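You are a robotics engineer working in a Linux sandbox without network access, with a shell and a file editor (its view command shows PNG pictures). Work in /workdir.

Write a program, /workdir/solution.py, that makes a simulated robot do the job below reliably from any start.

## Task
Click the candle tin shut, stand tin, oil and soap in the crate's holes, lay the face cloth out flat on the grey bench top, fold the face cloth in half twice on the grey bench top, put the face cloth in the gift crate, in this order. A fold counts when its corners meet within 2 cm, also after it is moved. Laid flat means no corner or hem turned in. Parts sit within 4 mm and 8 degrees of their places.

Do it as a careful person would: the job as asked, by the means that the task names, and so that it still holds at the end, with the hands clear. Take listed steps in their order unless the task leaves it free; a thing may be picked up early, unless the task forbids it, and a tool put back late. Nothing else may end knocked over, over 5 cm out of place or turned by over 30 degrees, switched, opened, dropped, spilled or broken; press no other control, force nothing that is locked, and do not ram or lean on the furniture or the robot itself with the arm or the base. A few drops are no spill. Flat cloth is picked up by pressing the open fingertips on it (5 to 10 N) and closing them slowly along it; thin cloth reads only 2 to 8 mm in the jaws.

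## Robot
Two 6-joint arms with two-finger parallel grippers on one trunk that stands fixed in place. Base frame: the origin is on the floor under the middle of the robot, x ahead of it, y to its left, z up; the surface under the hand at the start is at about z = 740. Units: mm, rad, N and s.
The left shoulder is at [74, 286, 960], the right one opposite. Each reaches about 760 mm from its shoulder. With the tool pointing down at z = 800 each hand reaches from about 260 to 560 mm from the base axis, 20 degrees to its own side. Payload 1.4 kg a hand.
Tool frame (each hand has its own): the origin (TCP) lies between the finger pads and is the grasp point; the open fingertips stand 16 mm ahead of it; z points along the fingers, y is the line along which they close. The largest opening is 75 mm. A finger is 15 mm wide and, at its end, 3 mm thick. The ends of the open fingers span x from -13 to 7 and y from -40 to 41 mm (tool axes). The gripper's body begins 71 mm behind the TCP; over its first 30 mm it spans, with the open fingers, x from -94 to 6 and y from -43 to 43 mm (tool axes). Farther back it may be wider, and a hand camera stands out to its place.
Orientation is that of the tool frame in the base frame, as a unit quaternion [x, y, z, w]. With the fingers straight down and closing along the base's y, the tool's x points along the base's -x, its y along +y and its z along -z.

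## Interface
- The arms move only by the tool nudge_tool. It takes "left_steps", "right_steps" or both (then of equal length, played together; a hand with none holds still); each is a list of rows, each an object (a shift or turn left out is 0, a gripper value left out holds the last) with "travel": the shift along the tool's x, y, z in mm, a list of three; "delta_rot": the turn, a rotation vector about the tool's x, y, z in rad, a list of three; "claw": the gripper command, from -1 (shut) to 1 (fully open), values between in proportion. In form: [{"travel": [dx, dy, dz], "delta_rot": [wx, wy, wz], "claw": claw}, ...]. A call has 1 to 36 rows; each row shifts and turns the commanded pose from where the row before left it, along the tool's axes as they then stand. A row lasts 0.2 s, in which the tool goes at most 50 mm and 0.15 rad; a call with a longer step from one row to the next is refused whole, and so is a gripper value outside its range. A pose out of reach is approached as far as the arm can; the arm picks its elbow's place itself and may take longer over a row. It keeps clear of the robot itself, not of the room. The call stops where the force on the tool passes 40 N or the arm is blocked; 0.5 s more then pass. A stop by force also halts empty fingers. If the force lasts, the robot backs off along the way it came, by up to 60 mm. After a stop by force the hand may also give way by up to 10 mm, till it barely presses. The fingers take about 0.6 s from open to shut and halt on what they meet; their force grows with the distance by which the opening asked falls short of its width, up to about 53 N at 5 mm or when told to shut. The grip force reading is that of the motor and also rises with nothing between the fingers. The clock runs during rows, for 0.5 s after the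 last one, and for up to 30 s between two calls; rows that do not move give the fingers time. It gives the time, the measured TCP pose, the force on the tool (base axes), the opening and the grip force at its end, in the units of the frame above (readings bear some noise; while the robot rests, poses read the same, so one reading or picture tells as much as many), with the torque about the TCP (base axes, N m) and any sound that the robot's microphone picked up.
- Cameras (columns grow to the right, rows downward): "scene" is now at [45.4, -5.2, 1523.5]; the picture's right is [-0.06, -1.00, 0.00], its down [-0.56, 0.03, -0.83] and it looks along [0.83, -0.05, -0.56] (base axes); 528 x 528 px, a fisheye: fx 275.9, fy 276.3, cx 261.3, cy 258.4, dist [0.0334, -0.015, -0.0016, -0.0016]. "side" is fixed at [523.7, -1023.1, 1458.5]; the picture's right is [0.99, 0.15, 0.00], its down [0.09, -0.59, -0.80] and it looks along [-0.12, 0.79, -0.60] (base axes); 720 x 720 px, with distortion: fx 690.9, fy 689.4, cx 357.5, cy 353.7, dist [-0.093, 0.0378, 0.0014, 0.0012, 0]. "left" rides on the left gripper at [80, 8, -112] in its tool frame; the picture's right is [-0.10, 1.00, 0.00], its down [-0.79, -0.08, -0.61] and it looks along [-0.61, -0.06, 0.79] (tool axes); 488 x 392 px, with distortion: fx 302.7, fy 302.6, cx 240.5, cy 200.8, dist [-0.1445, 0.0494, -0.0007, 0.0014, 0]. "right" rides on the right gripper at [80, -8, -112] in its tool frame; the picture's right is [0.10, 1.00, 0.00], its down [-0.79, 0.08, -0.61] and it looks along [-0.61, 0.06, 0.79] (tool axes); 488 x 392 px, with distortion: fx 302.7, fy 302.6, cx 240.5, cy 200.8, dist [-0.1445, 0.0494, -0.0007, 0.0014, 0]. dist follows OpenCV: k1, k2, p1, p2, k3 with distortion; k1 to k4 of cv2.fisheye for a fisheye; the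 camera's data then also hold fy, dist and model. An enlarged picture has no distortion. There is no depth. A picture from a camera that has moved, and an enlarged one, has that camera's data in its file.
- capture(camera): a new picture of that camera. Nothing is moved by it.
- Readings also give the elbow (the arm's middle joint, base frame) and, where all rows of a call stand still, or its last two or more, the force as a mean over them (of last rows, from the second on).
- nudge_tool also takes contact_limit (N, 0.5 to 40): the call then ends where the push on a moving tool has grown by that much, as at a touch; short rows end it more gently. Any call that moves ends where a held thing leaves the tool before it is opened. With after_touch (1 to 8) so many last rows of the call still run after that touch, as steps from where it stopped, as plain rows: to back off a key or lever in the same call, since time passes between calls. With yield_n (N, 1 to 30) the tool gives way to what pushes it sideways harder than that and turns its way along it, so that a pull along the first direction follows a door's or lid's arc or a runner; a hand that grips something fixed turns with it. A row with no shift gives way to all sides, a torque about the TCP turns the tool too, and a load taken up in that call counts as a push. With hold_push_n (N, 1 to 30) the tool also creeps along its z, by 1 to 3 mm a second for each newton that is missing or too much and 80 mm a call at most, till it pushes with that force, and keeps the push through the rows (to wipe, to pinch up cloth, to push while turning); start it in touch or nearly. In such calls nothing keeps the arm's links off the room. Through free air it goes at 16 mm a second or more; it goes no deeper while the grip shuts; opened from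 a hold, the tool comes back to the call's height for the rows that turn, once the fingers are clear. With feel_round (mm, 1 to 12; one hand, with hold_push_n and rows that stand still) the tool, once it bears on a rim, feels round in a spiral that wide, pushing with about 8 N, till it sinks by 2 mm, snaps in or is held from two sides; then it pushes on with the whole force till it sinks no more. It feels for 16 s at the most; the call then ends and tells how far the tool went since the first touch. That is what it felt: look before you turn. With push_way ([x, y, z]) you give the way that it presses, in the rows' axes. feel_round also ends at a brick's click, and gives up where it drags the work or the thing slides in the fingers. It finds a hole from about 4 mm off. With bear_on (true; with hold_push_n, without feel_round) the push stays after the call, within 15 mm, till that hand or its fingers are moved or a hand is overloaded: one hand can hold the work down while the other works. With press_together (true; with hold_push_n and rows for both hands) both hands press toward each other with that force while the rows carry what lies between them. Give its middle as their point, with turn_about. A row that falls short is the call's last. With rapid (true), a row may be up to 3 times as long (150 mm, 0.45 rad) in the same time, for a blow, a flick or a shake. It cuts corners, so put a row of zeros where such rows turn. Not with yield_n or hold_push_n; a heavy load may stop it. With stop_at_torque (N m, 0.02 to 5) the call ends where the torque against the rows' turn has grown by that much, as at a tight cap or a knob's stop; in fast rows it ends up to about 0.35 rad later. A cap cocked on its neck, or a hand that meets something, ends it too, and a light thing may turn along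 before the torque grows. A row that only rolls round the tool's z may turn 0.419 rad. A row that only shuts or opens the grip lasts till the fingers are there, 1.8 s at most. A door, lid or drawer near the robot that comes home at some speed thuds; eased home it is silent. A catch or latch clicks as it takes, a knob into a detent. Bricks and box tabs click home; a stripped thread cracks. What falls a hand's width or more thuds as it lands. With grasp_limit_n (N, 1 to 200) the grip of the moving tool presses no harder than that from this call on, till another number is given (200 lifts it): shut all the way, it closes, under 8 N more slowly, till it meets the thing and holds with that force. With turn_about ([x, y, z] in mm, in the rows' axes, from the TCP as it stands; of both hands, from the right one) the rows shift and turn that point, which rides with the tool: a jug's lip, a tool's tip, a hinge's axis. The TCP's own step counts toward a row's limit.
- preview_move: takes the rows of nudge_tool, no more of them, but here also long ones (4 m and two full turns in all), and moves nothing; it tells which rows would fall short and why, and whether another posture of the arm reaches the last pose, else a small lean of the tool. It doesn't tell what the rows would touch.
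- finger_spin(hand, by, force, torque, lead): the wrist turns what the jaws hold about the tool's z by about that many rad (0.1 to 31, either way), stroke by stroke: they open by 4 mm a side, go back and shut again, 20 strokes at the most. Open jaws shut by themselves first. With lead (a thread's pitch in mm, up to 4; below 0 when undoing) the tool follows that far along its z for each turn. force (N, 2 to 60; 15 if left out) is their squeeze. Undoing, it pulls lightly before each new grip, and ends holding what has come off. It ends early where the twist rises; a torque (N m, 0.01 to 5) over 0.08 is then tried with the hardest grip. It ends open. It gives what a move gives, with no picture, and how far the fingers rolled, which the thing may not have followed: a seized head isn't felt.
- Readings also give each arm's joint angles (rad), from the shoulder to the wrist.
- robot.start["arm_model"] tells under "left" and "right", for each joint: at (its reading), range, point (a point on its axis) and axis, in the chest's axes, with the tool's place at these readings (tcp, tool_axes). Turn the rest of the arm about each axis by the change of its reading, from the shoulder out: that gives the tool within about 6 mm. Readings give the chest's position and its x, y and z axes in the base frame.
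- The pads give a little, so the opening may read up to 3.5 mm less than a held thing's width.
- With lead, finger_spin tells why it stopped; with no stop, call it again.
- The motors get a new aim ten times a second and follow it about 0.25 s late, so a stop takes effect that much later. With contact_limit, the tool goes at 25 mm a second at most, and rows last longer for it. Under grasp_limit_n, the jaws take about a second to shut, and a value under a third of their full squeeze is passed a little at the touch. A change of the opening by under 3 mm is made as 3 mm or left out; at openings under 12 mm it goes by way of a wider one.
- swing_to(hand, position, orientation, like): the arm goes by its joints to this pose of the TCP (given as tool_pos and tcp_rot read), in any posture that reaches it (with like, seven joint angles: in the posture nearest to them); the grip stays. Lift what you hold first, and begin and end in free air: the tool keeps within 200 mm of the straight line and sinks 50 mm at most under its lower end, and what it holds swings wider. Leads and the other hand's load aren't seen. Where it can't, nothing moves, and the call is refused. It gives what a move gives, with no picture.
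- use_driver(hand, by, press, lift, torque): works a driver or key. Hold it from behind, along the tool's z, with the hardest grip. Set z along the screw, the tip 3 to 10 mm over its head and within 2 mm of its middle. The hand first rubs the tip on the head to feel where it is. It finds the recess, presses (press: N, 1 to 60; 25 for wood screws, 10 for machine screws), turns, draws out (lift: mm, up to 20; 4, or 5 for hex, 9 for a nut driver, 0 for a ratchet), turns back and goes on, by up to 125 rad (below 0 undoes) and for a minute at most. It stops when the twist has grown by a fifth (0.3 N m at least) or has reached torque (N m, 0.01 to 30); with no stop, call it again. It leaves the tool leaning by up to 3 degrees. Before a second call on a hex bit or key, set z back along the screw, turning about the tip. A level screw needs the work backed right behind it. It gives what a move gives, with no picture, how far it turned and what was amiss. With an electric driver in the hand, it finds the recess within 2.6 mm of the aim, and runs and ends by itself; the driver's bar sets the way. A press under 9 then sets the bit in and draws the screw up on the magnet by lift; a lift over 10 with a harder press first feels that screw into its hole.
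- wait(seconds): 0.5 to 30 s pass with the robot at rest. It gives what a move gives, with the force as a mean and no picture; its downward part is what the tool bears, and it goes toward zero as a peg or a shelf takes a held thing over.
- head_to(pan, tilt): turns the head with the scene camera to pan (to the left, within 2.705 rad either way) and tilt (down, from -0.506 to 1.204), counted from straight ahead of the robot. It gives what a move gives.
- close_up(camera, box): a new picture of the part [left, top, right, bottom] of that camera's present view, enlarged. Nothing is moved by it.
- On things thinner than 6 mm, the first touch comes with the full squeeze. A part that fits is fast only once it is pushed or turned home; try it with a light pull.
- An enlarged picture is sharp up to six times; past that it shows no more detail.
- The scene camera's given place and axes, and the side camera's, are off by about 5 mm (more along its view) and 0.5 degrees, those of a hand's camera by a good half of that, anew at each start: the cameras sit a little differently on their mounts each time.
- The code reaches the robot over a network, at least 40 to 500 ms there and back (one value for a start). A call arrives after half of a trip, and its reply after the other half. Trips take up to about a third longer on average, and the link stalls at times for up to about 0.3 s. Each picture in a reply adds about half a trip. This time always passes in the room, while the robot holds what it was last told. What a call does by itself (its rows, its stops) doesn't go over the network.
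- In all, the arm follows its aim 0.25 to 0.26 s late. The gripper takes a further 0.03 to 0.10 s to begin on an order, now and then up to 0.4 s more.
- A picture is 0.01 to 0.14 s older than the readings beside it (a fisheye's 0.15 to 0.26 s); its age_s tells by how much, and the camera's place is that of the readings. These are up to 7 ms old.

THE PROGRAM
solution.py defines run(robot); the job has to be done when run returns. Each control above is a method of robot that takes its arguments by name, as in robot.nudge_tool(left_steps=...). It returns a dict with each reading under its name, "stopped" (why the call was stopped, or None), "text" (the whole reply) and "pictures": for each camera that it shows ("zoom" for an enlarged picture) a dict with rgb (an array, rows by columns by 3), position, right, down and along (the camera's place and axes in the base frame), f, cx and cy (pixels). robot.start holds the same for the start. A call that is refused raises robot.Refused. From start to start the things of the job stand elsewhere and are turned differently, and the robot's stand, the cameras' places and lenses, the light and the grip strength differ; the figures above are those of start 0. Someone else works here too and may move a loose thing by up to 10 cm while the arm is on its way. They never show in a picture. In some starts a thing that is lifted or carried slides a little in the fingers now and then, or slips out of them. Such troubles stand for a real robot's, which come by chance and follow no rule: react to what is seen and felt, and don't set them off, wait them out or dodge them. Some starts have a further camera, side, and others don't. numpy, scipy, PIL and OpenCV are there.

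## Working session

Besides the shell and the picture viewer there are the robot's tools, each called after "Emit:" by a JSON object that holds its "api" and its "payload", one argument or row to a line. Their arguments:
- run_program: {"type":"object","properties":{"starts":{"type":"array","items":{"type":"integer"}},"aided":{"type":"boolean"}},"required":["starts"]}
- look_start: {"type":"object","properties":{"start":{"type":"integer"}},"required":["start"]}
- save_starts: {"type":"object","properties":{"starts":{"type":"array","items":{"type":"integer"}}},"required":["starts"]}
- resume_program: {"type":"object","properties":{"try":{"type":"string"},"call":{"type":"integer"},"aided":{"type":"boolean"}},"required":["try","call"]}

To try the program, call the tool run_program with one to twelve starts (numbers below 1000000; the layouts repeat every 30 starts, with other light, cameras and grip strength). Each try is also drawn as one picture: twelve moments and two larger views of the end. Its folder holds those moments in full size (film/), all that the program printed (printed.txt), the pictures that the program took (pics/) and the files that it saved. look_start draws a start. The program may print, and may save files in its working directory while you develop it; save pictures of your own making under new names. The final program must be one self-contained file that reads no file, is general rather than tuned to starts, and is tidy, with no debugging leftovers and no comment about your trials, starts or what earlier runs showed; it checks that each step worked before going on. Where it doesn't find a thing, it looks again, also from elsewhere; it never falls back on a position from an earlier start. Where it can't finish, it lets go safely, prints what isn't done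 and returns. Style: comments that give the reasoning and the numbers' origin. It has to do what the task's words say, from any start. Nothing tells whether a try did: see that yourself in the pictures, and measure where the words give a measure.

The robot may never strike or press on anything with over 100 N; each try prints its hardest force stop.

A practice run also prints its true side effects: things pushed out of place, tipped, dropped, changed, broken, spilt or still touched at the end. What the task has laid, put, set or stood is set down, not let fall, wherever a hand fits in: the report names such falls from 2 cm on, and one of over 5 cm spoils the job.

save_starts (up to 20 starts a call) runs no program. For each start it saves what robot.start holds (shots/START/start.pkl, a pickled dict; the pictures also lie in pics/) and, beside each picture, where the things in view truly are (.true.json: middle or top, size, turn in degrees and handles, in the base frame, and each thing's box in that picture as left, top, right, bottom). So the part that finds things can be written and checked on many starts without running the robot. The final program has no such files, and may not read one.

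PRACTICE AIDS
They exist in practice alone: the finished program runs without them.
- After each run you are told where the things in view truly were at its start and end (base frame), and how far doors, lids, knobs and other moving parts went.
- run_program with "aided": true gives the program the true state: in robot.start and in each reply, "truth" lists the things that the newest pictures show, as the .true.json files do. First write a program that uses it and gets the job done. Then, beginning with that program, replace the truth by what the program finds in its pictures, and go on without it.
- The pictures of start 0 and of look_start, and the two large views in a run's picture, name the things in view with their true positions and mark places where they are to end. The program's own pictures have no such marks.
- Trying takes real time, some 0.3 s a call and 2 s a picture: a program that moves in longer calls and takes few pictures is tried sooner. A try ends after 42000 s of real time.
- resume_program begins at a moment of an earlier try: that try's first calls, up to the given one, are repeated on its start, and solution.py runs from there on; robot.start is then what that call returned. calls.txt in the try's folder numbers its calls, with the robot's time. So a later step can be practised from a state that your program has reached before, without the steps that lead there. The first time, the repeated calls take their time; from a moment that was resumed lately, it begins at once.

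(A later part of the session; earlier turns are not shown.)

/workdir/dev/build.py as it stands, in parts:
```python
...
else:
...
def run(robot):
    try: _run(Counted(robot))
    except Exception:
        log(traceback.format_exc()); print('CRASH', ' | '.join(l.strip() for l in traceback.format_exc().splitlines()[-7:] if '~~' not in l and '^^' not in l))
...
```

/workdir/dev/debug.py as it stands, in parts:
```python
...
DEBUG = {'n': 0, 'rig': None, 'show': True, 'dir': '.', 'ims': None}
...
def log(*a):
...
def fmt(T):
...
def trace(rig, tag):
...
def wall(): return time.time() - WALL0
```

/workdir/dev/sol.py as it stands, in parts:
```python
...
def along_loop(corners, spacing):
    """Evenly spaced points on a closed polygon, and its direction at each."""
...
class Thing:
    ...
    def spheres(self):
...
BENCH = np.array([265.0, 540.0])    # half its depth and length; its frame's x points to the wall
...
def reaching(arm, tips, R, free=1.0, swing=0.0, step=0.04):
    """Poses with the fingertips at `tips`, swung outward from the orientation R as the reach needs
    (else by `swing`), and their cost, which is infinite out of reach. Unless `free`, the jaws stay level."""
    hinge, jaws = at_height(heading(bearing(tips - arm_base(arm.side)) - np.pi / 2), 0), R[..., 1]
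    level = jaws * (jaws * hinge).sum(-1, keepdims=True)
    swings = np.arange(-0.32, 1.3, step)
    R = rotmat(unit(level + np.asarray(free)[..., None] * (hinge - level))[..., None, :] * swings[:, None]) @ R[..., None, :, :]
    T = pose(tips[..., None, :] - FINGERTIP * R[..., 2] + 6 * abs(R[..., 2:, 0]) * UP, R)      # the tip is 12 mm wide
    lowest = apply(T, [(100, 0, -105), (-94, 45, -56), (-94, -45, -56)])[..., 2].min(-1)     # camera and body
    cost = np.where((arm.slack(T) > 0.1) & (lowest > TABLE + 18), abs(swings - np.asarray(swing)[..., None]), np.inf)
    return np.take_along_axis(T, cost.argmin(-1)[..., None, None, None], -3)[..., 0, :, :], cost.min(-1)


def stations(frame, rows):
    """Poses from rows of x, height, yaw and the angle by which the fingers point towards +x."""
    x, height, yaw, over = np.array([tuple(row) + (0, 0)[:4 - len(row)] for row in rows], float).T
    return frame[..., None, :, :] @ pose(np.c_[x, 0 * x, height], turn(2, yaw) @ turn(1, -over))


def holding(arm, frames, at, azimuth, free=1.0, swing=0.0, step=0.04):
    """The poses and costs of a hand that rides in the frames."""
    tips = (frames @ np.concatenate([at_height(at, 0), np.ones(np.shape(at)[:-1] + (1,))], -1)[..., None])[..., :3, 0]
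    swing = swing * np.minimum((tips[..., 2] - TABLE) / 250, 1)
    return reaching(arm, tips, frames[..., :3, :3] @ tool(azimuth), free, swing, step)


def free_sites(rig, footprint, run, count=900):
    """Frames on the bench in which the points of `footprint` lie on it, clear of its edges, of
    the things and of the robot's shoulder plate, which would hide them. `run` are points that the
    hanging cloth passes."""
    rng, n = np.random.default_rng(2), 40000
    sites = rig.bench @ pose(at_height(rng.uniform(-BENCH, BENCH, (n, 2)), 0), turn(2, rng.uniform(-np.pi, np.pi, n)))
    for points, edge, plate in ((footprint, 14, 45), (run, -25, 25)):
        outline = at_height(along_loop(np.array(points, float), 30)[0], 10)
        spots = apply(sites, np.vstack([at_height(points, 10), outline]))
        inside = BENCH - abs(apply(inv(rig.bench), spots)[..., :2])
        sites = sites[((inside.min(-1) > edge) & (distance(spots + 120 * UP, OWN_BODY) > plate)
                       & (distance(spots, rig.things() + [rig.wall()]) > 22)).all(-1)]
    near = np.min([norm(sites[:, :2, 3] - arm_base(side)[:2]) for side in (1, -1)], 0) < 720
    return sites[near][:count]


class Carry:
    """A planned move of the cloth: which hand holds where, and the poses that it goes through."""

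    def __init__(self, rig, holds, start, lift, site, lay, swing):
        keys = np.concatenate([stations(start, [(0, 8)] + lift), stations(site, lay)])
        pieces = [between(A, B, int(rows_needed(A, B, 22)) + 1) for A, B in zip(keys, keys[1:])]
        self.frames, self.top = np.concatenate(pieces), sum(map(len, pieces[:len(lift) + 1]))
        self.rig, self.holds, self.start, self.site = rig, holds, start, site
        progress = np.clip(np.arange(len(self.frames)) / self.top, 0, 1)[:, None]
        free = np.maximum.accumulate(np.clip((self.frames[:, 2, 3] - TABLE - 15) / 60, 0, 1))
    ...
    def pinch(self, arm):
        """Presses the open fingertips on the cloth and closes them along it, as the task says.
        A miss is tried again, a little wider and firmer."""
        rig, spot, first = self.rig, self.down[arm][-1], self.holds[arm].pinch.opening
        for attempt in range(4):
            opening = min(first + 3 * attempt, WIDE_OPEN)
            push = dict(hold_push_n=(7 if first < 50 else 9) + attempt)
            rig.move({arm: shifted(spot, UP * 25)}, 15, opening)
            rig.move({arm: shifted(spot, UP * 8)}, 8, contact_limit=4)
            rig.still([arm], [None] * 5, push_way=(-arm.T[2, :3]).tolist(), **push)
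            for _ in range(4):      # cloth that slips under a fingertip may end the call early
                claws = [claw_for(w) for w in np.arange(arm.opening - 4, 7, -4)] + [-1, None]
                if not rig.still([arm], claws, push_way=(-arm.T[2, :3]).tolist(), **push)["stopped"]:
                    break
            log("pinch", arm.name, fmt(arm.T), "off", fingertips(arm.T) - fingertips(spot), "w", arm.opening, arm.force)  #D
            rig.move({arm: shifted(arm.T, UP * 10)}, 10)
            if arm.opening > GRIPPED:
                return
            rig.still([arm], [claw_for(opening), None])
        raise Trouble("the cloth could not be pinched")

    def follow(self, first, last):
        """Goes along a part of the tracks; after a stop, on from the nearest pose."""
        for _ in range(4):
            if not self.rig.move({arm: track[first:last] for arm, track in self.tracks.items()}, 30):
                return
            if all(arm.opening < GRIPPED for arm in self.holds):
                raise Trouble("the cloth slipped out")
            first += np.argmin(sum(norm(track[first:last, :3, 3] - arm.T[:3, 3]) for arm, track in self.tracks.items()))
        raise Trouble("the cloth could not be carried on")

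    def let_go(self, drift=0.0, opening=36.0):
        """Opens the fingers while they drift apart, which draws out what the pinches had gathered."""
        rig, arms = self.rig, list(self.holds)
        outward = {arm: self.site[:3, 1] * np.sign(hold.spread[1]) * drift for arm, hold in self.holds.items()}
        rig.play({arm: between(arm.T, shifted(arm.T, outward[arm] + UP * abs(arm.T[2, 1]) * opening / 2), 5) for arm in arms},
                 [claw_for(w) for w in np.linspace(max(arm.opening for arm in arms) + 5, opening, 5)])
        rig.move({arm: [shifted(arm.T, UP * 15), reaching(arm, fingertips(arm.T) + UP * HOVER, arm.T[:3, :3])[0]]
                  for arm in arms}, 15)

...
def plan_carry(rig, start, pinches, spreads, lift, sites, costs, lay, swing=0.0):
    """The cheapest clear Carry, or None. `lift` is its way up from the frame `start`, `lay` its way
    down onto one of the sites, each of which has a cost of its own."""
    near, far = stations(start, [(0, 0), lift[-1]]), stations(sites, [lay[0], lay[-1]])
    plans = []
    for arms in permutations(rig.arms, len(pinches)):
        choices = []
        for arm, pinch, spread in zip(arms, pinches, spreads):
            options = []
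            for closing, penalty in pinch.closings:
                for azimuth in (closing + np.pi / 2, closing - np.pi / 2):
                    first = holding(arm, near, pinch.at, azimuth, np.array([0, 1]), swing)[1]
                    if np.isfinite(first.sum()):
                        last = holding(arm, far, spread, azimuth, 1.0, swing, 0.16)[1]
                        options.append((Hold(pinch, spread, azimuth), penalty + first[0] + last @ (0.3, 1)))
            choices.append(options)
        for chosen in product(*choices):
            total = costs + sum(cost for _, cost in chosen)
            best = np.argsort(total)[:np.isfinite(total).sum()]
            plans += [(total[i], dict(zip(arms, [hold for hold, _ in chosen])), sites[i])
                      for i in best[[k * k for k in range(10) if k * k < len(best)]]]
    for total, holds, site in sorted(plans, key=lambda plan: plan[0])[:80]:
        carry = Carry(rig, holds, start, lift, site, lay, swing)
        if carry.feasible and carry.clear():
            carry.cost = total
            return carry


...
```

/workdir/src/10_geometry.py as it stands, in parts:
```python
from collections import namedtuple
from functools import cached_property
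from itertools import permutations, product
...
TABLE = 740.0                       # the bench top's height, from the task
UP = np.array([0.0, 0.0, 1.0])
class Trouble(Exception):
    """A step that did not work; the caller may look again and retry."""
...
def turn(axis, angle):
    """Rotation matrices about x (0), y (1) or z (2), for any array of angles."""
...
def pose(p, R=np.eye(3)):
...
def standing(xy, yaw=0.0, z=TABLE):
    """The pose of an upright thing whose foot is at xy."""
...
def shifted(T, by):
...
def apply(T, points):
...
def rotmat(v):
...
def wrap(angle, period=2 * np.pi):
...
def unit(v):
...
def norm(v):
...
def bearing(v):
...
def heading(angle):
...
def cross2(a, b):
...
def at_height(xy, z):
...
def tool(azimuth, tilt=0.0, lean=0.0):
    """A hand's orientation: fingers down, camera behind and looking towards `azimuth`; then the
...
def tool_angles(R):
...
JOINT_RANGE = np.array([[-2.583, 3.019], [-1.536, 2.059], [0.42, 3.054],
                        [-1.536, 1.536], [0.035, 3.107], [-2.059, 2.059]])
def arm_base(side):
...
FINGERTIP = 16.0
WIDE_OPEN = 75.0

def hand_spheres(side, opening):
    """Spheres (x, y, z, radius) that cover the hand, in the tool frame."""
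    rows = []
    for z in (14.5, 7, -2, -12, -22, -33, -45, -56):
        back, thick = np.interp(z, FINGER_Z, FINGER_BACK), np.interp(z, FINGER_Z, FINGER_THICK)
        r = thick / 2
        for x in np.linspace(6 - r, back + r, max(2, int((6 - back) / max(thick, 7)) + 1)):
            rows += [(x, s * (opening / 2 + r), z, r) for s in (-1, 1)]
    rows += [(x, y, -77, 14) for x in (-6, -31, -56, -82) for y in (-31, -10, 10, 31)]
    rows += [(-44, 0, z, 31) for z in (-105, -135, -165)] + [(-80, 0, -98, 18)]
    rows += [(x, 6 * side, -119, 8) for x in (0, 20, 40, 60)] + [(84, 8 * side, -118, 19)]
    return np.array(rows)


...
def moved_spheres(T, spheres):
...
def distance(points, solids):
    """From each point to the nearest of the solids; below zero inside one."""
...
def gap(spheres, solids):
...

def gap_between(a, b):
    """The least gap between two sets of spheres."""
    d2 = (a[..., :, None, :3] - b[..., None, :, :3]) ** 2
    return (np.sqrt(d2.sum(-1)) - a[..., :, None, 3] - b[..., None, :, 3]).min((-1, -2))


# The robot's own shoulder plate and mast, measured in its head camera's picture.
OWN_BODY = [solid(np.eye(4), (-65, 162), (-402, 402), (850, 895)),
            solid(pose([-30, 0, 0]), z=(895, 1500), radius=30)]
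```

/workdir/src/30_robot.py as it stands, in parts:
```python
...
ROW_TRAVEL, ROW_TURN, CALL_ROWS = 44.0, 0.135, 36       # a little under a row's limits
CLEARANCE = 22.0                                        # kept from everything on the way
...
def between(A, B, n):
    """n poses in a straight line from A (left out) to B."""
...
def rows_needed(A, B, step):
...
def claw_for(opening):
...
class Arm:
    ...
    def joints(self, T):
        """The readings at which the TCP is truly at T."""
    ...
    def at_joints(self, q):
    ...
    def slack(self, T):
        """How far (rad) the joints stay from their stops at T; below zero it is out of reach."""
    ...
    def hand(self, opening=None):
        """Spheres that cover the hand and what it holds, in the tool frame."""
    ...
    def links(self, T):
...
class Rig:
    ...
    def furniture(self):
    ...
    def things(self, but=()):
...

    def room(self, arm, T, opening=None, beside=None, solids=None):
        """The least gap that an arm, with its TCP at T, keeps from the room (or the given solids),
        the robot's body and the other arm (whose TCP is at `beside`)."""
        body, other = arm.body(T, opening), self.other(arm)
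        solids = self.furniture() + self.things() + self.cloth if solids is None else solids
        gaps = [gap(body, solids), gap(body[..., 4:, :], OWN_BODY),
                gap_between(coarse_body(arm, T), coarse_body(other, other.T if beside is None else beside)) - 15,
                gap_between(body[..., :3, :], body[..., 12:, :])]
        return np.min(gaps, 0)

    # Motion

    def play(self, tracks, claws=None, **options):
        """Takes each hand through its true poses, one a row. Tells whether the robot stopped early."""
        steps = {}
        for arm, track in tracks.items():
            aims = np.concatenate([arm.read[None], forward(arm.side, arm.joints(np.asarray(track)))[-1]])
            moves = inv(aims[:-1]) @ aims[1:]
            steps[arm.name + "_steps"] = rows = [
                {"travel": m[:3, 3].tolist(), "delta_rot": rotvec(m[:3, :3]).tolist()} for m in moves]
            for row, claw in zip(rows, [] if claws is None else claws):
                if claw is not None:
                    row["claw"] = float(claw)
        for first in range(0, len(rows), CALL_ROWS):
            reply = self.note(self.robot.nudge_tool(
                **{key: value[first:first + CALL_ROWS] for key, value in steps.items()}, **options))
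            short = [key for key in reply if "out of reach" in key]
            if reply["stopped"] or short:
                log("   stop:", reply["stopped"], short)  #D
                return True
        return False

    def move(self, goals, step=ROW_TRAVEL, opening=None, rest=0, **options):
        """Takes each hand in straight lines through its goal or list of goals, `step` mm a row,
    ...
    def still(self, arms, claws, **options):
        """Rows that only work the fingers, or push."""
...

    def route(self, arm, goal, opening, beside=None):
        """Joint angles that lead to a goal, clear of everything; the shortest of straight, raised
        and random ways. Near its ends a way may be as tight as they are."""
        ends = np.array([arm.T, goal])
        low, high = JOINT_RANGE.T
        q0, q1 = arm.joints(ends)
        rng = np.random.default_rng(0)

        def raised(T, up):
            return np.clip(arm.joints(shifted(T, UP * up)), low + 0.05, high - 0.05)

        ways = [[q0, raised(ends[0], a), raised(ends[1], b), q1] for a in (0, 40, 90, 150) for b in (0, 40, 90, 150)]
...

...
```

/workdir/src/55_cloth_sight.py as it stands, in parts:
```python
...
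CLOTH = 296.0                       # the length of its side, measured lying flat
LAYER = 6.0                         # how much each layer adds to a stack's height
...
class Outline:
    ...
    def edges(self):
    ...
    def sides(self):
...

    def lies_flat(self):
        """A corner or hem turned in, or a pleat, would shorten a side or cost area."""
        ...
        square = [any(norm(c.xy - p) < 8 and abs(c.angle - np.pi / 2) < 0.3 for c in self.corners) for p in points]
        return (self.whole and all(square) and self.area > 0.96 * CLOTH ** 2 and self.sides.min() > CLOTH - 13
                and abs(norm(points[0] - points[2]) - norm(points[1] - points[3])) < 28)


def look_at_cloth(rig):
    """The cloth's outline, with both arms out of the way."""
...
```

```bash
cd /workdir && python3 - <<'E'
import re
p='src/30_robot.py'; s=open(p).read()
a=s.index("    def room(self"); b=s.index("    # Motion")
s=s[:a]+'''    def room(self, arm, T, opening=None, beside=None, solids=None):
        """The least gap that an arm, with its TCP at T, keeps from the room (or the given solids),
        the robot's body and the other arm (whose TCP is at `beside`)."""
        body, other = arm.body(T, opening), self.other(arm)
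        solids = self.furniture() + self.things() + self.cloth if solids is None else solids
        gaps = [gap(body, solids), gap(body[..., 4:, :], OWN_BODY), gap_between(body[..., :3, :], body[..., 12:, :]),
                apart(arm, T, other, other.T if beside is None else beside, opening)]
        return np.min(gaps, 0)

'''+s[b:]
a=s.index("    def route(self")
s=s[:a]+'''    def route(self, arm, start, goal, opening, beside):
        """Joint angles that lead to a goal, clear of everything; the shortest of straight, raised
        and random ways, or None. Near its ends a way may be as tight as they are."""
        ends = np.array([start, goal])
        low, high = JOINT_RANGE.T
        q0, q1 = arm.joints(ends)
        rng = np.random.default_rng(0)

        def raised(T, up):
            return np.clip(arm.joints(shifted(T, UP * up)), low + 0.05, high - 0.05)

        ways = [[q0, raised(start, a), raised(goal, b), q1] for a in (0, 40, 90, 150) for b in (0, 40, 90, 150)]
        for _ in range(80):
            a, b = raised(start, rng.uniform(0, 90)), raised(goal, rng.uniform(0, 90))
            via = a + (b - a) * rng.uniform(0.2, 0.8) + rng.normal(0, 0.3, 6) - (0, 0.3, 0, 0, 0, 0)
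            ways.append([q0, a, np.clip(via, low + 0.05, high - 0.05), b, q1])
        tight = np.minimum(self.room(arm, ends, opening, beside), CLEARANCE) - 2
        fallback, shortfall = None, CLEARANCE / 2
        for way in sorted(ways, key=lambda w: norm(np.diff(w, axis=0) * (3, 3, 2, 1, 1, 1)).sum()):
            fine = np.vstack([np.linspace(a, b, int(abs(b - a).max() / 0.02) + 2) for a, b in zip(way, way[1:])])
            T = arm.at_joints(fine[::2])
            wanted = (tight[:, None] + 0.3 * norm(T[:, :3, 3] - ends[:, None, :3, 3])).min(0)
            room = self.room(arm, T, opening, beside)
            short = (np.minimum(wanted, CLEARANCE) - room).max()
            if short <= 0:
                return fine
            if short < shortfall and room.min() >= min(tight.min(), CLEARANCE / 2):
                fallback, shortfall = fine, short
        return fallback

    def timed(self, arm, q, rows=0, step=ROW_TRAVEL):
        """One pose a row along joint angles, over at least so many rows."""
        T = arm.at_joints(q)
        gone = np.r_[0, np.cumsum(rows_needed(T[:-1], T[1:], step) + 1e-9)]
        at = np.linspace(0, gone[-1], max(rows, int(gone[-1]) + 1) + 1)[1:]
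        return arm.at_joints(np.stack([np.interp(at, gone, column) for column in q.T], -1))

    def together(self, goals, opening, step):
        """Tracks on which both hands go to their goals at once, or None."""
        ways = {arm: self.route(arm, arm.T, T, opening, self.other(arm).rest) for arm, T in goals.items()}
        if any(q is None for q in ways.values()):
            return None
        rows = max(len(self.timed(arm, q, 0, step)) for arm, q in ways.items())
        (a, A), (b, B) = tracks = [(arm, self.timed(arm, q, rows, step)) for arm, q in ways.items()]
        gaps = apart(a, np.r_[a.T[None], A], b, np.r_[b.T[None], B], opening)
        return [dict(tracks)] if gaps.min() > min(CLEARANCE, gaps[0] - 3, gaps[-1] - 3) else None

    def in_turn(self, legs, opening, step):
        """Tracks for a list of (arm, goal), one after the other, or None."""
        at, batches = {arm: arm.T for arm in self.arms}, []
        for arm, goal in legs:
            other = self.other(arm)
            if apart(arm, goal, other, at[other], opening) < 3:
                return None
            q = self.route(arm, at[arm], goal, opening, at[other])
            if q is None:
                return None
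            at[arm] = goal
            batches.append({arm: self.timed(arm, q, 0, step)})
        return batches

    def travel(self, goals, opening=None, step=ROW_TRAVEL):
        """Takes hands to their goals through free air: together where they keep apart, else in
        turn, and with a hand that is in the way sent to its rest first."""
        goals = {arm: T for arm, T in goals.items() if rows_needed(arm.T, T, step) > 0.3 or opening is not None}
        if not goals:
            return
        width = max([arm.opening for arm in goals] + [opening or 0])
        orders = [list(legs) for legs in permutations(goals.items())]
        orders += [[(self.other(legs[0][0]), self.other(legs[0][0]).rest)] + legs for legs in orders]
        batches = self.together(goals, width, step) if len(goals) == 2 else None
        for legs in orders:
            batches = batches or self.in_turn(legs, width, step)
        if not batches:
            raise Trouble("no clear way for the arms")
        for tracks in batches:
            if self.play(tracks, [claw_for(opening)] if opening is not None and set(tracks) <= set(goals) else None):
                raise Trouble("an arm was stopped on its way")

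    def park(self, *arms):
        self.travel({arm: arm.rest for arm in arms or self.arms})


def apart(a, A, b, B, opening=None):
    """The gap between two arms with their TCPs at A and B. Their links count as 25 mm thicker,
    since the robot itself halts arms that come near each other."""
    def body(arm, T, hand):
        return np.concatenate([arm.links(T) + (0, 0, 0, 12.5), moved_spheres(T, hand)], -2)

    shape = np.broadcast_shapes(A.shape, B.shape)
    A, B = (np.broadcast_to(T, shape).reshape(-1, 4, 4) for T in (A, B))
    rough = np.array([(-15, 0, -35, 95), (-50, 0, -100, 75), (65, 0, -118, 48)])
    gaps = gap_between(body(a, A, rough), body(b, B, rough))
    for i in np.nonzero(gaps < CLEARANCE)[0]:
        gaps[i] = gap_between(body(a, A[i], a.hand(opening)), body(b, B[i], b.hand(opening)))
    return gaps.reshape(shape[:-2])
'''
s=s.replace('''                log("   stop:", reply["stopped"], short)  #D''','''                log("   stop:", (reply["stopped"] or "")[:90], short, apart(self.arms[0], self.arms[0].T, self.arms[1], self.arms[1].T))  #D''')
open(p,'w').write(s)
p='src/10_geometry.py'; s=open(p).read()
a=s.index("def gap_between"); b=s.index("# The robot's own shoulder")
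s=s[:a]+'''def gap_between(a, b):
    """The least gap between two sets of spheres."""
    p, q = a[..., :3], b[..., :3]
    d2 = (p ** 2).sum(-1)[..., :, None] + (q ** 2).sum(-1)[..., None, :] - 2 * p @ np.swapaxes(q, -1, -2)
    return (np.sqrt(abs(d2)) - a[..., :, None, 3] - b[..., None, :, 3]).min((-1, -2))


'''+s[b:]
s=s.replace("def hand_spheres(side, opening):","@lru_cache\ndef hand_spheres(side, opening):").replace("from functools import cached_property","from functools import cached_property, lru_cache")
open(p,'w').write(s)

p='src/55_cloth_sight.py'; s=open(p).read()
s=s.replace('''        return (self.whole and all(square) and self.area > 0.96 * CLOTH ** 2 and self.sides.min() > CLOTH - 13
                and abs(norm(points[0] - points[2]) - norm(points[1] - points[3])) < 28)''','''        return (self.whole and all(square) and self.area > 0.96 * CLOTH ** 2 and self.sides.min() > CLOTH - slack
                and abs(norm(points[0] - points[2]) - norm(points[1] - points[3])) < 2 * slack)''').replace("def lies_flat(self):","def lies_flat(self, slack=14):")
open(p,'w').write(s)
E
cat > src/60_cloth_moves.py <<'E'


# ------------------------------------------------------ carrying the cloth
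# Most work on the cloth is one kind of move: pinch it, lift it, and draw it down onto a site.
# The pinches ride in a frame whose x points from them to the cloth's body.

# Its place in that frame, at the start and once the cloth hangs, the hand's possible orientations
# in it (each with a cost), and the opening to begin with: 30 mm gathers one layer, 60 mm all.
Pinch = namedtuple("Pinch", "at spread grips opening")
Hold = namedtuple("Hold", "pinch R")
HOVER = 75.0
GRIPPED = 1.2                       # empty jaws read under 1 mm, cloth 2 mm or more
QUARTER = np.pi / 2


def closing_along(line, cost=0.0):
    return [(tool(line + QUARTER), cost), (tool(line - QUARTER), cost)]


def fingertips(T):
    return T[..., :3, 3] + FINGERTIP * T[..., :3, 2]


def reaching(arm, tips, R, free=1.0, swing=0.0, step=0.04):
    """Poses with the fingertips at `tips`, swung outward from the orientation R as the reach needs
    (else by `swing`), and their cost, which is infinite out of reach. Unless `free`, the jaws stay level."""
    hinge, jaws = at_height(heading(bearing(tips - arm_base(arm.side)) - np.pi / 2), 0), R[..., 1]
    level = jaws * (jaws * hinge).sum(-1, keepdims=True)
    swings = np.arange(-0.32, 1.3, step)
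    R = rotmat(unit(level + np.asarray(free)[..., None] * (hinge - level))[..., None, :] * swings[:, None]) @ R[..., None, :, :]
    T = pose(tips[..., None, :] - FINGERTIP * R[..., 2] + 6 * abs(R[..., 2:, 0]) * UP, R)      # the tip is 12 mm wide
    lowest = apply(T, [(100, 0, -105), (-94, 45, -56), (-94, -45, -56)])[..., 2].min(-1)     # camera and body
    cost = np.where((arm.slack(T) > 0.1) & (lowest > TABLE + 18), abs(swings - np.asarray(swing)[..., None]), np.inf)
    return np.take_along_axis(T, cost.argmin(-1)[..., None, None, None], -3)[..., 0, :, :], cost.min(-1)


def stations(frame, rows):
    """Poses from rows of x, height, yaw and the angle by which the fingers point towards +x."""
    x, height, yaw, over = np.array([tuple(row) + (0, 0)[:4 - len(row)] for row in rows], float).T
    return frame[..., None, :, :] @ pose(np.c_[x, 0 * x, height], turn(2, yaw) @ turn(1, -over))


def holding(arm, frames, at, R, free=1.0, swing=0.0, step=0.04):
    """The poses and costs of a hand that rides in the frames."""
    tips = (frames @ np.concatenate([at_height(at, 0), np.ones(np.shape(at)[:-1] + (1,))], -1)[..., None])[..., :3, 0]
    swing = swing * np.minimum((tips[..., 2] - TABLE) / 250, 1)
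    return reaching(arm, tips, frames[..., :3, :3] @ R, free, swing, step)


def downward(arms):
    """Straight down in the tools' axes, as a way to push. Two hands share one."""
    return unit(-sum(arm.T[2, :3] for arm in arms)).tolist()


def free_sites(rig, footprint, run, count=900):
    """Frames on the bench in which the points of `footprint` lie on it, clear of its edges, of
    the things and of the robot's shoulder plate, which would hide them. `run` are points that the
    hanging cloth passes."""
    rng, n = np.random.default_rng(2), 40000
    sites = rig.bench @ pose(at_height(rng.uniform(-BENCH, BENCH, (n, 2)), 0), turn(2, rng.uniform(-np.pi, np.pi, n)))
    sites = sites[np.min([norm(sites[:, :2, 3] - arm_base(side)[:2]) for side in (1, -1)], 0) < 720]
    for points, edge in ((footprint, 14), (run, -25)):
        sites = sites[(BENCH - abs(apply(inv(rig.bench) @ sites, at_height(points, 0))[..., :2])).min((1, 2)) > edge]
    for points, plate in ((footprint, 45), (run, 25)):
        spots = apply(sites, at_height(np.vstack([points, along_loop(np.array(points, float), 30)[0]]), 10))
        sites = sites[((distance(spots + 120 * UP, OWN_BODY) > plate)
                       & (distance(spots, rig.things() + [rig.wall()]) > 22)).all(-1)]
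    return sites[:count]


class Carry:
    """A planned move of the cloth: which hand holds where, and the poses that it goes through."""

    def __init__(self, rig, holds, start, lift, site, lay, swing):
        keys = np.concatenate([stations(start, [(0, 8)] + lift), stations(site, lay)])
        pieces = [between(A, B, int(rows_needed(A, B, 22)) + 1) for A, B in zip(keys, keys[1:])]
        self.frames, self.top = np.concatenate(pieces), sum(map(len, pieces[:len(lift) + 1]))
        self.rig, self.holds, self.start, self.site = rig, holds, start, site
        progress = np.clip(np.arange(len(self.frames)) / self.top, 0, 1)[:, None]
        free = np.maximum.accumulate(np.clip((self.frames[:, 2, 3] - TABLE - 15) / 60, 0, 1))
        self.tracks, self.down, self.feasible = {}, {}, True
        for arm, (pinch, R) in holds.items():
            at = pinch.at + progress ** 3 * np.subtract(pinch.spread, pinch.at)
            self.tracks[arm], cost = holding(arm, self.frames, at, R, free, swing)
            # Hands that lean towards each other come in from their own sides.
            at = pinch.at - np.outer([40, 15, 0], R[:2, 2])
            self.down[arm], reach = holding(arm, stations(start, [(0, HOVER), (0, 35), (0, 0)]), at, R,
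                                            np.array([1, 0.3, 0]))
            self.feasible &= np.isfinite(cost.sum() + reach.sum())

    def clear(self):
        """Whether the arms keep clear of everything but the bench."""
        rig = self.rig
        ways = {arm: np.concatenate([self.down[arm], self.tracks[arm][::2], self.tracks[arm][-1:]]) for arm in self.holds}
        for arm, way in ways.items():
            other, solids = rig.other(arm), rig.things() + [rig.wall()]
            beside = ways.get(other, np.broadcast_to(other.rest, way.shape))
            for part, opening in ((slice(3), self.holds[arm].pinch.opening), (slice(3, None), 36.0)):
                if rig.room(arm, way[part], opening, beside[part], solids).min() < 7:
                    return False
        return True

    def pinch(self):
        """Presses the open fingertips on the cloth and closes them along it, as the task says.
        A miss is tried again, a little wider and firmer."""
        rig, arms = self.rig, list(self.holds)
        for attempt in range(3):
            opening = min(self.holds[arms[0]].pinch.opening + 5 * attempt, WIDE_OPEN)
            push = dict(hold_push_n=(8 if opening < 50 else 9) + attempt)
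            rig.move({arm: [self.down[arm][1], shifted(self.down[arm][2], UP * (5 + opening / 7))] for arm in arms},
                     16, opening)
            settle = [None] * 5
            for _ in range(4):      # cloth that slips under a fingertip may end the call early
                claws = [claw_for(w) for w in np.arange(max(arm.opening for arm in arms) - 5, 8, -5)] + [-1, None]
                if not rig.still(arms, settle + claws, push_way=downward(arms), **push)["stopped"]:
                    break
                settle = []
            for arm in arms:  #D
                log("pinch", attempt, opening, arm.name, fmt(arm.T), "off", fingertips(arm.T) - fingertips(self.down[arm][2]), "w", arm.opening, arm.force)  #D
            arms = [arm for arm in arms if arm.opening < GRIPPED]
            if not arms:
                return
            rig.move({arm: shifted(arm.T, UP * 15) for arm in arms}, 10)
        raise Trouble("the cloth could not be pinched")

    def follow(self, first, last):
        """Goes along a part of the tracks; after a stop, on from the nearest pose. Cloth that one
        hand loses early is put back, so that it keeps its shape."""
        for _ in range(4):
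            stopped = self.rig.move({arm: track[first:last] for arm, track in self.tracks.items()}, 30)
            first += np.argmin(sum(norm(track[first:last, :3, 3] - arm.T[:3, 3]) for arm, track in self.tracks.items()))
            lost = [arm.opening < GRIPPED for arm in self.holds]
            if any(lost) and first < self.top:
                self.rig.move({arm: track[first::-1] for arm, track in self.tracks.items()}, 30)
            if all(lost) or any(lost) and first < self.top:
                raise Trouble("the cloth slipped out")
            if not stopped:
                return
        raise Trouble("the cloth could not be carried on")

    def let_go(self, drift=0.0, opening=36.0):
        """Opens the fingers while they drift apart, which draws out what the pinches had gathered."""
        rig, tracks = self.rig, {}
        for arm, (pinch, R) in self.holds.items():
            outward = unit(arm.T[:3, 3] - rig.other(arm).T[:3, 3]) * (1, 1, 0) * (len(self.holds) - 1)
            open_at = shifted(arm.T, outward * drift + UP * abs(arm.T[2, 1]) * opening / 2)
            hover, cost = reaching(arm, fingertips(open_at) + UP * HOVER + 20 * outward, arm.T[:3, :3])
            clear = shifted(open_at, UP * 20)
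            tracks[arm] = np.concatenate([between(arm.T, open_at, 5), [open_at], between(open_at, clear, 2),
                                          between(clear, hover if cost < 0.5 else clear, 5)])
        rig.play(tracks, [claw_for(w) for w in np.linspace(max(arm.opening for arm in tracks) + 5, opening, 5)])

    def run(self, drift=0.0):
        self.rig.travel({arm: down[0] for arm, down in self.down.items()}, max(h.pinch.opening for h in self.holds.values()))
        try:
            self.pinch()
            trace(self.rig, "pinched")  #D
            self.follow(0, 5)       # a poor pinch fails on the first centimetres
            self.follow(5, len(self.frames))
            trace(self.rig, "laid")  #D
        finally:
            self.let_go(drift)


def plan_carry(rig, start, pinches, lift, sites, costs, lay, swing=0.0):
    """The cheapest clear Carry, or None. `lift` is its way up from the frame `start`, `lay` its way
    down onto one of the sites, each of which has a cost of its own."""
    near, far = stations(start, [(0, 0), lift[-1]]), stations(sites, [lay[0], lay[-1]])
    plans = []
    for arms in permutations(rig.arms, len(pinches)):
        choices = []
        for arm, pinch in zip(arms, pinches):
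            options = []
            for R, penalty in pinch.grips:
                first = holding(arm, near, pinch.at, R, np.array([0, 1]), swing)[1]
                if np.isfinite(first.sum()):
                    last = holding(arm, far, pinch.spread, R, 1.0, swing, 0.16)[1]
                    options.append((Hold(pinch, R), penalty + first[0] + last @ (0.3, 1)))
            choices.append(options)
        for chosen in product(*choices):
            total = costs + sum(cost for _, cost in chosen)
            if len(arms) == 2:      # the left hand stays on the left, or nearly
                across = arms[0].side * np.sign(pinches[0].at[1]) * np.minimum(sites[:, 1, 1], start[1, 1]) \
                    if arms[0].side * pinches[0].at[1] > 0 else -np.maximum(sites[:, 1, 1], start[1, 1])
                total = total + np.where(across < -0.35, np.inf, np.maximum(-across, 0))
            best = np.argsort(total)[:np.isfinite(total).sum()]
            plans += [(total[i], dict(zip(arms, [hold for hold, _ in chosen])), sites[i])
                      for i in best[[k * k for k in range(10) if k * k < len(best)]]]
    for total, holds, site in sorted(plans, key=lambda plan: plan[0])[:60]:
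        carry = Carry(rig, holds, start, lift, site, lay, swing)
        if carry.feasible and carry.clear():
            carry.cost = total
            return carry


def cheapest(plans):
    return min(filter(None, plans), key=lambda carry: carry.cost, default=None)


def stroke(rig, spot, by, level, push=2.5):
    """Slides the top layer, which lies `level` above the bench, with the tips of the shut fingers."""
    tips = at_height([spot, spot, spot + by, spot + by], TABLE + level + np.array([55, 3, 3, 55]))
    plans = []
    for arm, swerve in product(rig.arms, np.arange(-1.6, 1.7, 0.4)):
        way, cost = reaching(arm, tips, tool(bearing(tips[0] - arm_base(arm.side)) + swerve))
        if np.isfinite(cost.sum()) and rig.room(arm, way, 0.0, rig.other(arm).rest, rig.things() + [rig.wall()]).min() > 4:
            plans.append((cost[1] + 0.1 * abs(swerve) + norm(arm.T[:3, 3] - tips[0]) / 3000, arm, way))
    if not plans:
        raise Trouble("no hand can stroke the cloth there")
    _, arm, way = min(plans, key=lambda plan: plan[0])
    rig.travel({arm: way[0]}, 0.0)
    rig.move({arm: way[1]}, 16)
    end = shifted(arm.T, at_height(by, 0))
    track = np.concatenate([[arm.T] * 4, between(arm.T, end, int(norm(by) / 4) + 2), [end]])
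    rig.play({arm: track}, hold_push_n=push, push_way=downward([arm]))
    log("stroke", arm.name, "by", by, "went", fingertips(arm.T) - tips[1], arm.force)  #D
    rig.move({arm: [shifted(arm.T, UP * 15), way[3]]}, 15)
E
python3 - <<'E'
p='/workdir/src/60_cloth_moves.py'; s=open(p).read()
a=s.index("                across = arms[0].side * np.sign"); b=s.index("                total = total + np.where(across")
s=s[:a]+'''                left = np.sign(arms[0].side * pinches[0].at[1])
                across = np.minimum(left * sites[:, 1, 1], left * start[1, 1])
'''+s[b:]
open(p,'w').write(s)
E
cat > src/65_cloth_work.py <<'E'


# ---------------------------------------------------- laying the cloth flat
SQUARE = [(-15, -150), (285, -150), (285, 150), (-15, 150)]        # the flat cloth, from its held hem
FACING = 0.65       # leaning by this much, two hands can pinch 90 mm apart with their bodies clear


def pair_costs(rig, frames, half, grips):
    """What it costs the two hands to pinch `half` mm to the left and right of each frame."""
    return sum(np.min([holding(arm, frames, (0, half * arm.side), R, 0.0, 0.0, 0.16)[1] for R, _ in grips(arm.side)], 0)
               for arm in rig.arms) + np.where(frames[:, 0, 0] > -0.2, 0, np.inf)


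def flat_sites(rig):
    """Places for the flat cloth, and their costs. The hands can only make the second fold side by
    side, so for the first they should stand more or less one behind the other."""
    sites = free_sites(rig, SQUARE, [(350, -150), (350, 150)], 3000)
    frames = [sites @ pose([135, 0, 0], turn(2, k * QUARTER)) for k in range(4)]
    costs = np.min([pair_costs(rig, F, 132, lambda side: closing_along(0)) + 1.5 * abs(F[:, 0, 0]) ** 3 for F in frames], 0)
    costs += norm(frames[0][:, :2, 3] - (420, 0)) / 400
    best = np.argsort(costs)[:min(np.isfinite(costs).sum(), 700)]
    if not len(best):
        raise Trouble("there is no room on the bench for the cloth within both hands' reach")
    return sites[best], costs[best]


def corner_spot(corner, hem, reach):
    """Where to pinch a corner, next to its edge `hem`, with fingertips that stand within `reach`."""
    inward = np.array([-hem[1], hem[0]]) * (1 if hem is corner.first else -1)
    if corner.angle < 1.1:          # a narrow tip is simply taken between the fingers
        return corner.xy + (reach + 8) * hem + 12 * inward
    return corner.xy + reach * (hem / np.tan(min(corner.angle, 2.0) / 2) + inward)


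def hem_pairs(outline):
    """Pairs of corners with what may be a hem between them, each with its merit. One of them may
    be turned under: that still opens the cloth far enough to show a better hem."""
    pairs = []
    for a, b in permutations(outline.corners, 2):
        length, edge = norm(b.xy - a.xy), outline.edge(a.index, b.index)
        bow = abs(cross2(edge - a.xy, unit(b.xy - a.xy))).max()
        if CLOTH - 90 < length < CLOTH + 15 and bow < 38:
            merit = np.clip(sorted((a.merit, b.merit)), -1, 2.5) @ (0.6, 0.4)
            pairs.append((merit - bow / 25 - max(CLOTH - 15 - length, 0) / 50, a, b))
    return pairs


def plan_hem_lay(rig, outline, a, b, sites, costs, across=0.2):
    """Both hands take a hem by its corners, let the cloth hang and draw it out over the bench."""
    opening = 38.0 if outline.area > 0.8 * CLOTH ** 2 else 33.0
    spots = [corner_spot(a, a.first, opening / 2 + 5), corner_spot(b, b.second, opening / 2 + 5)]
    start = standing(np.mean(spots, 0), bearing(spots[1] - spots[0]) + QUARTER)
    half = norm(spots[1] - spots[0]) / 2
    # The ridge that a pinch raises takes some cloth; wrinkles in the hem give some back.
    wide = half - 8 + np.clip((CLOTH - norm(b.xy - a.xy)) / 2, 0, 6)
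    grips = closing_along(0) + closing_along(QUARTER, across)       # it buckles badly on the bias
    pinches = [Pinch((0, side * half), (0, side * wide), grips, opening) for side in (1, -1)]
    # The hands travel farther than they sink, so that the cloth is drawn taut behind them.
    lay = [(320, 330), (320, 280), (285, 215), (220, 150), (150, 90), (80, 40), (30, 14), (0, 2)]
    return plan_carry(rig, start, pinches, [(5, 40), (60, 180), (90, 320)],
                      sites, costs + 0.5 * (sites[:, 0, 0] > 0), lay, 0.6)


def plan_corner_lay(rig, corner, home, askew):
    """One hand lets the cloth hang from a corner. Drawn out sideways from there it lies doubled
    along its diagonal, as a triangle with two hems free."""
    inward = unit(corner.first + corner.second)
    start = standing(corner.xy + 29 * inward, bearing(inward))
    grips = closing_along(QUARTER, askew) + closing_along(QUARTER / 2, 0.5) + closing_along(-QUARTER / 2, 0.5)
    plans = []
    for side in (1, -1):        # the side of the track on which the triangle's apex comes to lie
        sites = free_sites(rig, [(-20, 0), (255, 125 * side), (385, -135 * side)], [(440, -70), (440, 70)], 3000)
        costs = norm(apply(sites, [(200, 0, 0)])[:, 0, :2] - home) / 100 + 1 - side * sites[:, :2, 1] @ unit(home)
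        best, yaw = np.argsort(costs)[:200], -side * QUARTER
        lay = [(420, 410, yaw), (420, 350, yaw), (330, 220, yaw), (220, 110, 0.9 * yaw), (100, 35, 0.7 * yaw), (0, 8, 0.5 * yaw)]
        plans.append(plan_carry(rig, start, [Pinch((0, 0), (0, 0), grips, 36.0)],
                                [(5, 40), (60, 200), (100, 400)], sites[best], costs[best], lay))
    return cheapest(plans)


def smooth_corners(rig, outline):
    """Strokes the ends of the shortest hem apart, where pinches have left it wrinkled."""
    k = np.argmin(outline.sides)
    points = np.roll(outline.rim[outline.quad], -k, 0)
    for corner, other, beyond in (points[[0, 1, 3]], points[[1, 0, 2]]):
        out = unit(corner - other)
        stroke(rig, corner - 14 * out + 12 * unit(beyond - corner), out * ((CLOTH - outline.sides[k]) / 2 + 4), LAYER)


def lay_flat(rig, rng):
    """Lays the cloth out again and again until it is seen to lie flat: by a hem if one shows, else
    by a corner. A little chance in the choice keeps it from repeating a move that leads nowhere."""
    sites, costs = flat_sites(rig)
    home, last, stuck, area = apply(sites[0], (135, 0, 0))[:2], np.zeros(2), 0, 0.0
    smoothed = missed = False
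    for _ in range(16):
        outline = look_at_cloth(rig)
        if outline.lies_flat():
            return outline
        budget()  #D
        smoothed = not smoothed and outline.lies_flat(40)
        stuck = stuck + 1 if abs(outline.area - area) < 0.08 * CLOTH ** 2 else 0
        area, carry = outline.area, None
        try:
            if smoothed:
                smooth_corners(rig, outline)
                continue
            pairs = [(merit + rng.normal(0, 0.1 + 0.2 * min(stuck, 2)), a, b) for merit, a, b in hem_pairs(outline)]
            for merit, a, b in sorted(pairs, key=lambda pair: -pair[0])[:4]:
                if carry is None and merit > -1.3 and (stuck < 2 or area > 0.8 * CLOTH ** 2):
                    carry = plan_hem_lay(rig, outline, a, b, sites, costs, rng.choice(DEBUG.get("across", [0.2])))
                    log("hem", a.xy, b.xy, merit, bool(carry))  #D
            # Hung from any point, the cloth's lowest point is a real corner: so the far end comes next.
            for corner in sorted(outline.corners, key=lambda c: rng.normal(0, 0.2) - c.merit + 2 * (norm(c.xy - last) < 60))[:5]:
                if carry is None:
                    carry, stuck = plan_corner_lay(rig, corner, home, 1.0 * missed), 0
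                    log("corner", corner.xy, corner.merit, bool(carry))  #D
            if carry is None:
                break
            log_carry(carry)  #D
            carry.run(14.0)
            last, missed = carry.site[:2, 3], False
        except Trouble as trouble:
            log("trouble", trouble)  #D
            missed = not missed
    raise Trouble("the cloth would not lie flat")


# -------------------------------------------------------- folding the cloth
# Lifted along its middle, the cloth hangs in two equal halves; drawn down, it lies folded.

def middle_of(edge):
    return edge[np.argmin(abs(norm(edge - edge[0]) - norm(edge - edge[-1])))]


def facing(side):
    return [(tool(-side * QUARTER, FACING), 0.0)]


def fold_lay(level, over):
    """The way down. The fingers lean over at its end, as the fold does that they hold."""
    return [(190, 175), (185, 145), (150, 105, 0, 0.3 * over), (100, 50 + level, 0, 0.7 * over),
            (50, 18 + level, 0, over), (0, level, 0, over)]


def plan_first_fold(rig, outline, over=0.4):
    sites = free_sites(rig, [(-20, -150), (150, -150), (150, 150), (-20, 150)], [(200, -150), (200, 150)], 2000)
    middles = [sites @ pose([66, 0, 0], turn(2, yaw)) for yaw in (QUARTER, -QUARTER)]
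    costs = np.min([3 * pair_costs(rig, F, 46, facing) + np.where(F[:, 0, 0] > 0.8, 1 - F[:, 0, 0], np.inf) for F in middles], 0)
    costs += norm(middles[0][:, :2, 3] - (410, 0)) / 300
    best, plans = np.argsort(costs)[:300], []
    for k in range(4):
        P, Q = middle_of(outline.edges[k]), middle_of(outline.edges[k - 2])
        half = norm(P - Q) / 2 - 16
        pinches = [Pinch((0, y * half), (0, y * half), closing_along(0), 38.0) for y in (1, -1)]
        plans.append(plan_carry(rig, standing((P + Q) / 2, bearing(P - Q) - QUARTER), pinches, [(0, 60), (0, 175)],
                                sites[best], costs[best], fold_lay(15, over)))
    return cheapest(plans)


def plan_second_fold(rig, outline, open_way, over=0.4, opening=56.0):
    k = np.argmax([(middle_of(edge) - outline.centre) @ open_way for edge in outline.edges])
    P, Q = middle_of(outline.edges[k]), middle_of(outline.edges[k - 2])
    P, Q = P + 20 * unit(Q - P), Q + 30 * unit(P - Q)       # the first fold is stiff, so farther from that
    half, start = norm(P - Q) / 2, standing((P + Q) / 2, wrap(bearing(P - Q) - QUARTER, np.pi))
    sites = free_sites(rig, [(-20, -85), (155, -85), (155, 85), (-20, 85)], [(200, -85), (200, 85)], 4000)
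    sites = sites[sites[:, 0, 0] > 0.8]
    sites = np.concatenate([sites, sites @ pose([135, 0, 0], turn(2, np.pi))])
    costs = norm(apply(sites, [(70, 0, 0)])[:, 0, :2] - (420, 0)) / 200 + 1 - abs(sites[:, 0, 0])
    best = np.argsort(costs)[:300]
    pinches = [Pinch((0, y * half), (0, y * half), facing(y), opening) for y in (1, -1)]
    return cheapest(plan_carry(rig, start @ pose(0 * UP, turn(2, yaw)), pinches, [(0, 60), (0, 175)],
                               sites[best], costs[best], fold_lay(22, over)) for yaw in (0, np.pi))
E
cat >> dev/debug.py <<'E'
class Timeout(BaseException): pass
def budget():
    if wall() > DEBUG.get('wall', 1e9): raise Timeout()
def log_carry(c):
    log('carry', [(a.name, np.degrees(tool_angles(h.R))[:2].round().tolist()) for a, h in c.holds.items()], fmt(c.start), '->', fmt(c.site), c.cost, 'rows', len(c.frames))
E
sed -i 's/    except Exception:/    except Timeout: log("TIMEOUT")\n    except Exception:/' dev/build.py; cat dev/t1.py; cat dev/layouts.py | head -20
```

```text
exec(open('/workdir/dev/mock.py').read())
ims=[]
for s in range(30):
    rig,l=mock_rig(s); im,poly=draw(l,s); t0=time.time()
    try:
        sites,costs=flat_sites(rig); home=apply(sites[0],(135,0,0))[:2]; t1=time.time()
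        C=np.array(l['cloth']['own_corners']); d=bearing(np.array(l['cloth']['centre'])-C[2])
        c=plan_corner_lay(rig,Corner(C[2,:2],heading(d-.78),heading(d+.78),1.57,1,0),home); t2=time.time()
        res=None
        if c:
            side=1 if abs(wrap(yaw_of(c.frames[-1])-yaw_of(c.site)+.78))<.1 else -1
            P=apply(c.site,at_height([(-20,0),(255,125*side),(385,-135*side)],0))[:,:2]; poly(P,(200,0,200)); P=P[::-1] if side==1 else P
            K=[Corner(P[i],unit(P[(i+1)%3]-P[i]),unit(P[i-1]-P[i]),[.8,1.57,.8][i],1,0) for i in range(3)]
            class O: area=40000
            res=[plan_hem_lay(rig,O,K[i],K[i+1],sites,costs) for i in (0,1)]
            for r in res:
                if r: poly(apply(r.site,at_height(SQUARE,0)),(0,150,0))
        print(s,len(sites),home,'%.2f'%costs[0],c and (list(c.holds)[0].name,round(c.cost,2)),res and [r and round(r.cost,2) for r in res],'%.1f %.1f %.1f'%(t1-t0,t2-t1,time.time()-t2))
    except Trouble as e: print(s,e)
    ims.append(im)
cv2.imwrite('/workdir/dev/m1.png',np.vstack([np.hstack(ims[i:i+5]) for i in range(0,30,5)]))
exec(open('/workdir/dev/sol.py').read())
import json,glob
def truth_of(s):
    T={}
    for f in sorted(glob.glob(f'/workdir/shots/{s}/pics/*.true.json')):
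        d=json.load(open(f)); d=d['things'] if isinstance(d,dict) else d
        for t in d: T[t['name']+('_top' if 'top' in t else '')]=t
    return T
def layout(s):
    T=truth_of(s); out={}
    b=T.get('grey bench top_top') or {3:dict(top=[473,0,740],yaw=-90),24:dict(top=[441,158,740],yaw=-45)}[s%30]; out['bench']=standing(b['top'],np.radians(b['yaw']+90))
    for k,th in (('gift crate',CRATE),('copper candle tin',OPEN_TIN),('bath oil bottle',OIL),('soap cube',SOAP),('copper tin lid',LID)):
        if k in T: out[th]=standing(T[k]['centre'],np.radians(T[k]['yaw']))
    out['cloth']=T['face cloth']; return out
def px(p): p=np.asarray(p)[...,:2]; return np.int32(np.stack([155-p[...,1]/5.2,215-p[...,0]/5.2],-1)*8)
def draw(l,s):
    im=np.full((235,310,3),255,np.uint8)
    def poly(P,c,fill=False):
        (cv2.fillPoly(im,[px(P)],c,cv2.LINE_AA,3) if fill else cv2.polylines(im,[px(P)],True,c,1,cv2.LINE_AA,3))
    poly(apply(l['bench'],rectangle(*BENCH,0)),(215,215,215),True); poly(rectangle(113,402,0,(48,0)),(0,0,0))
```

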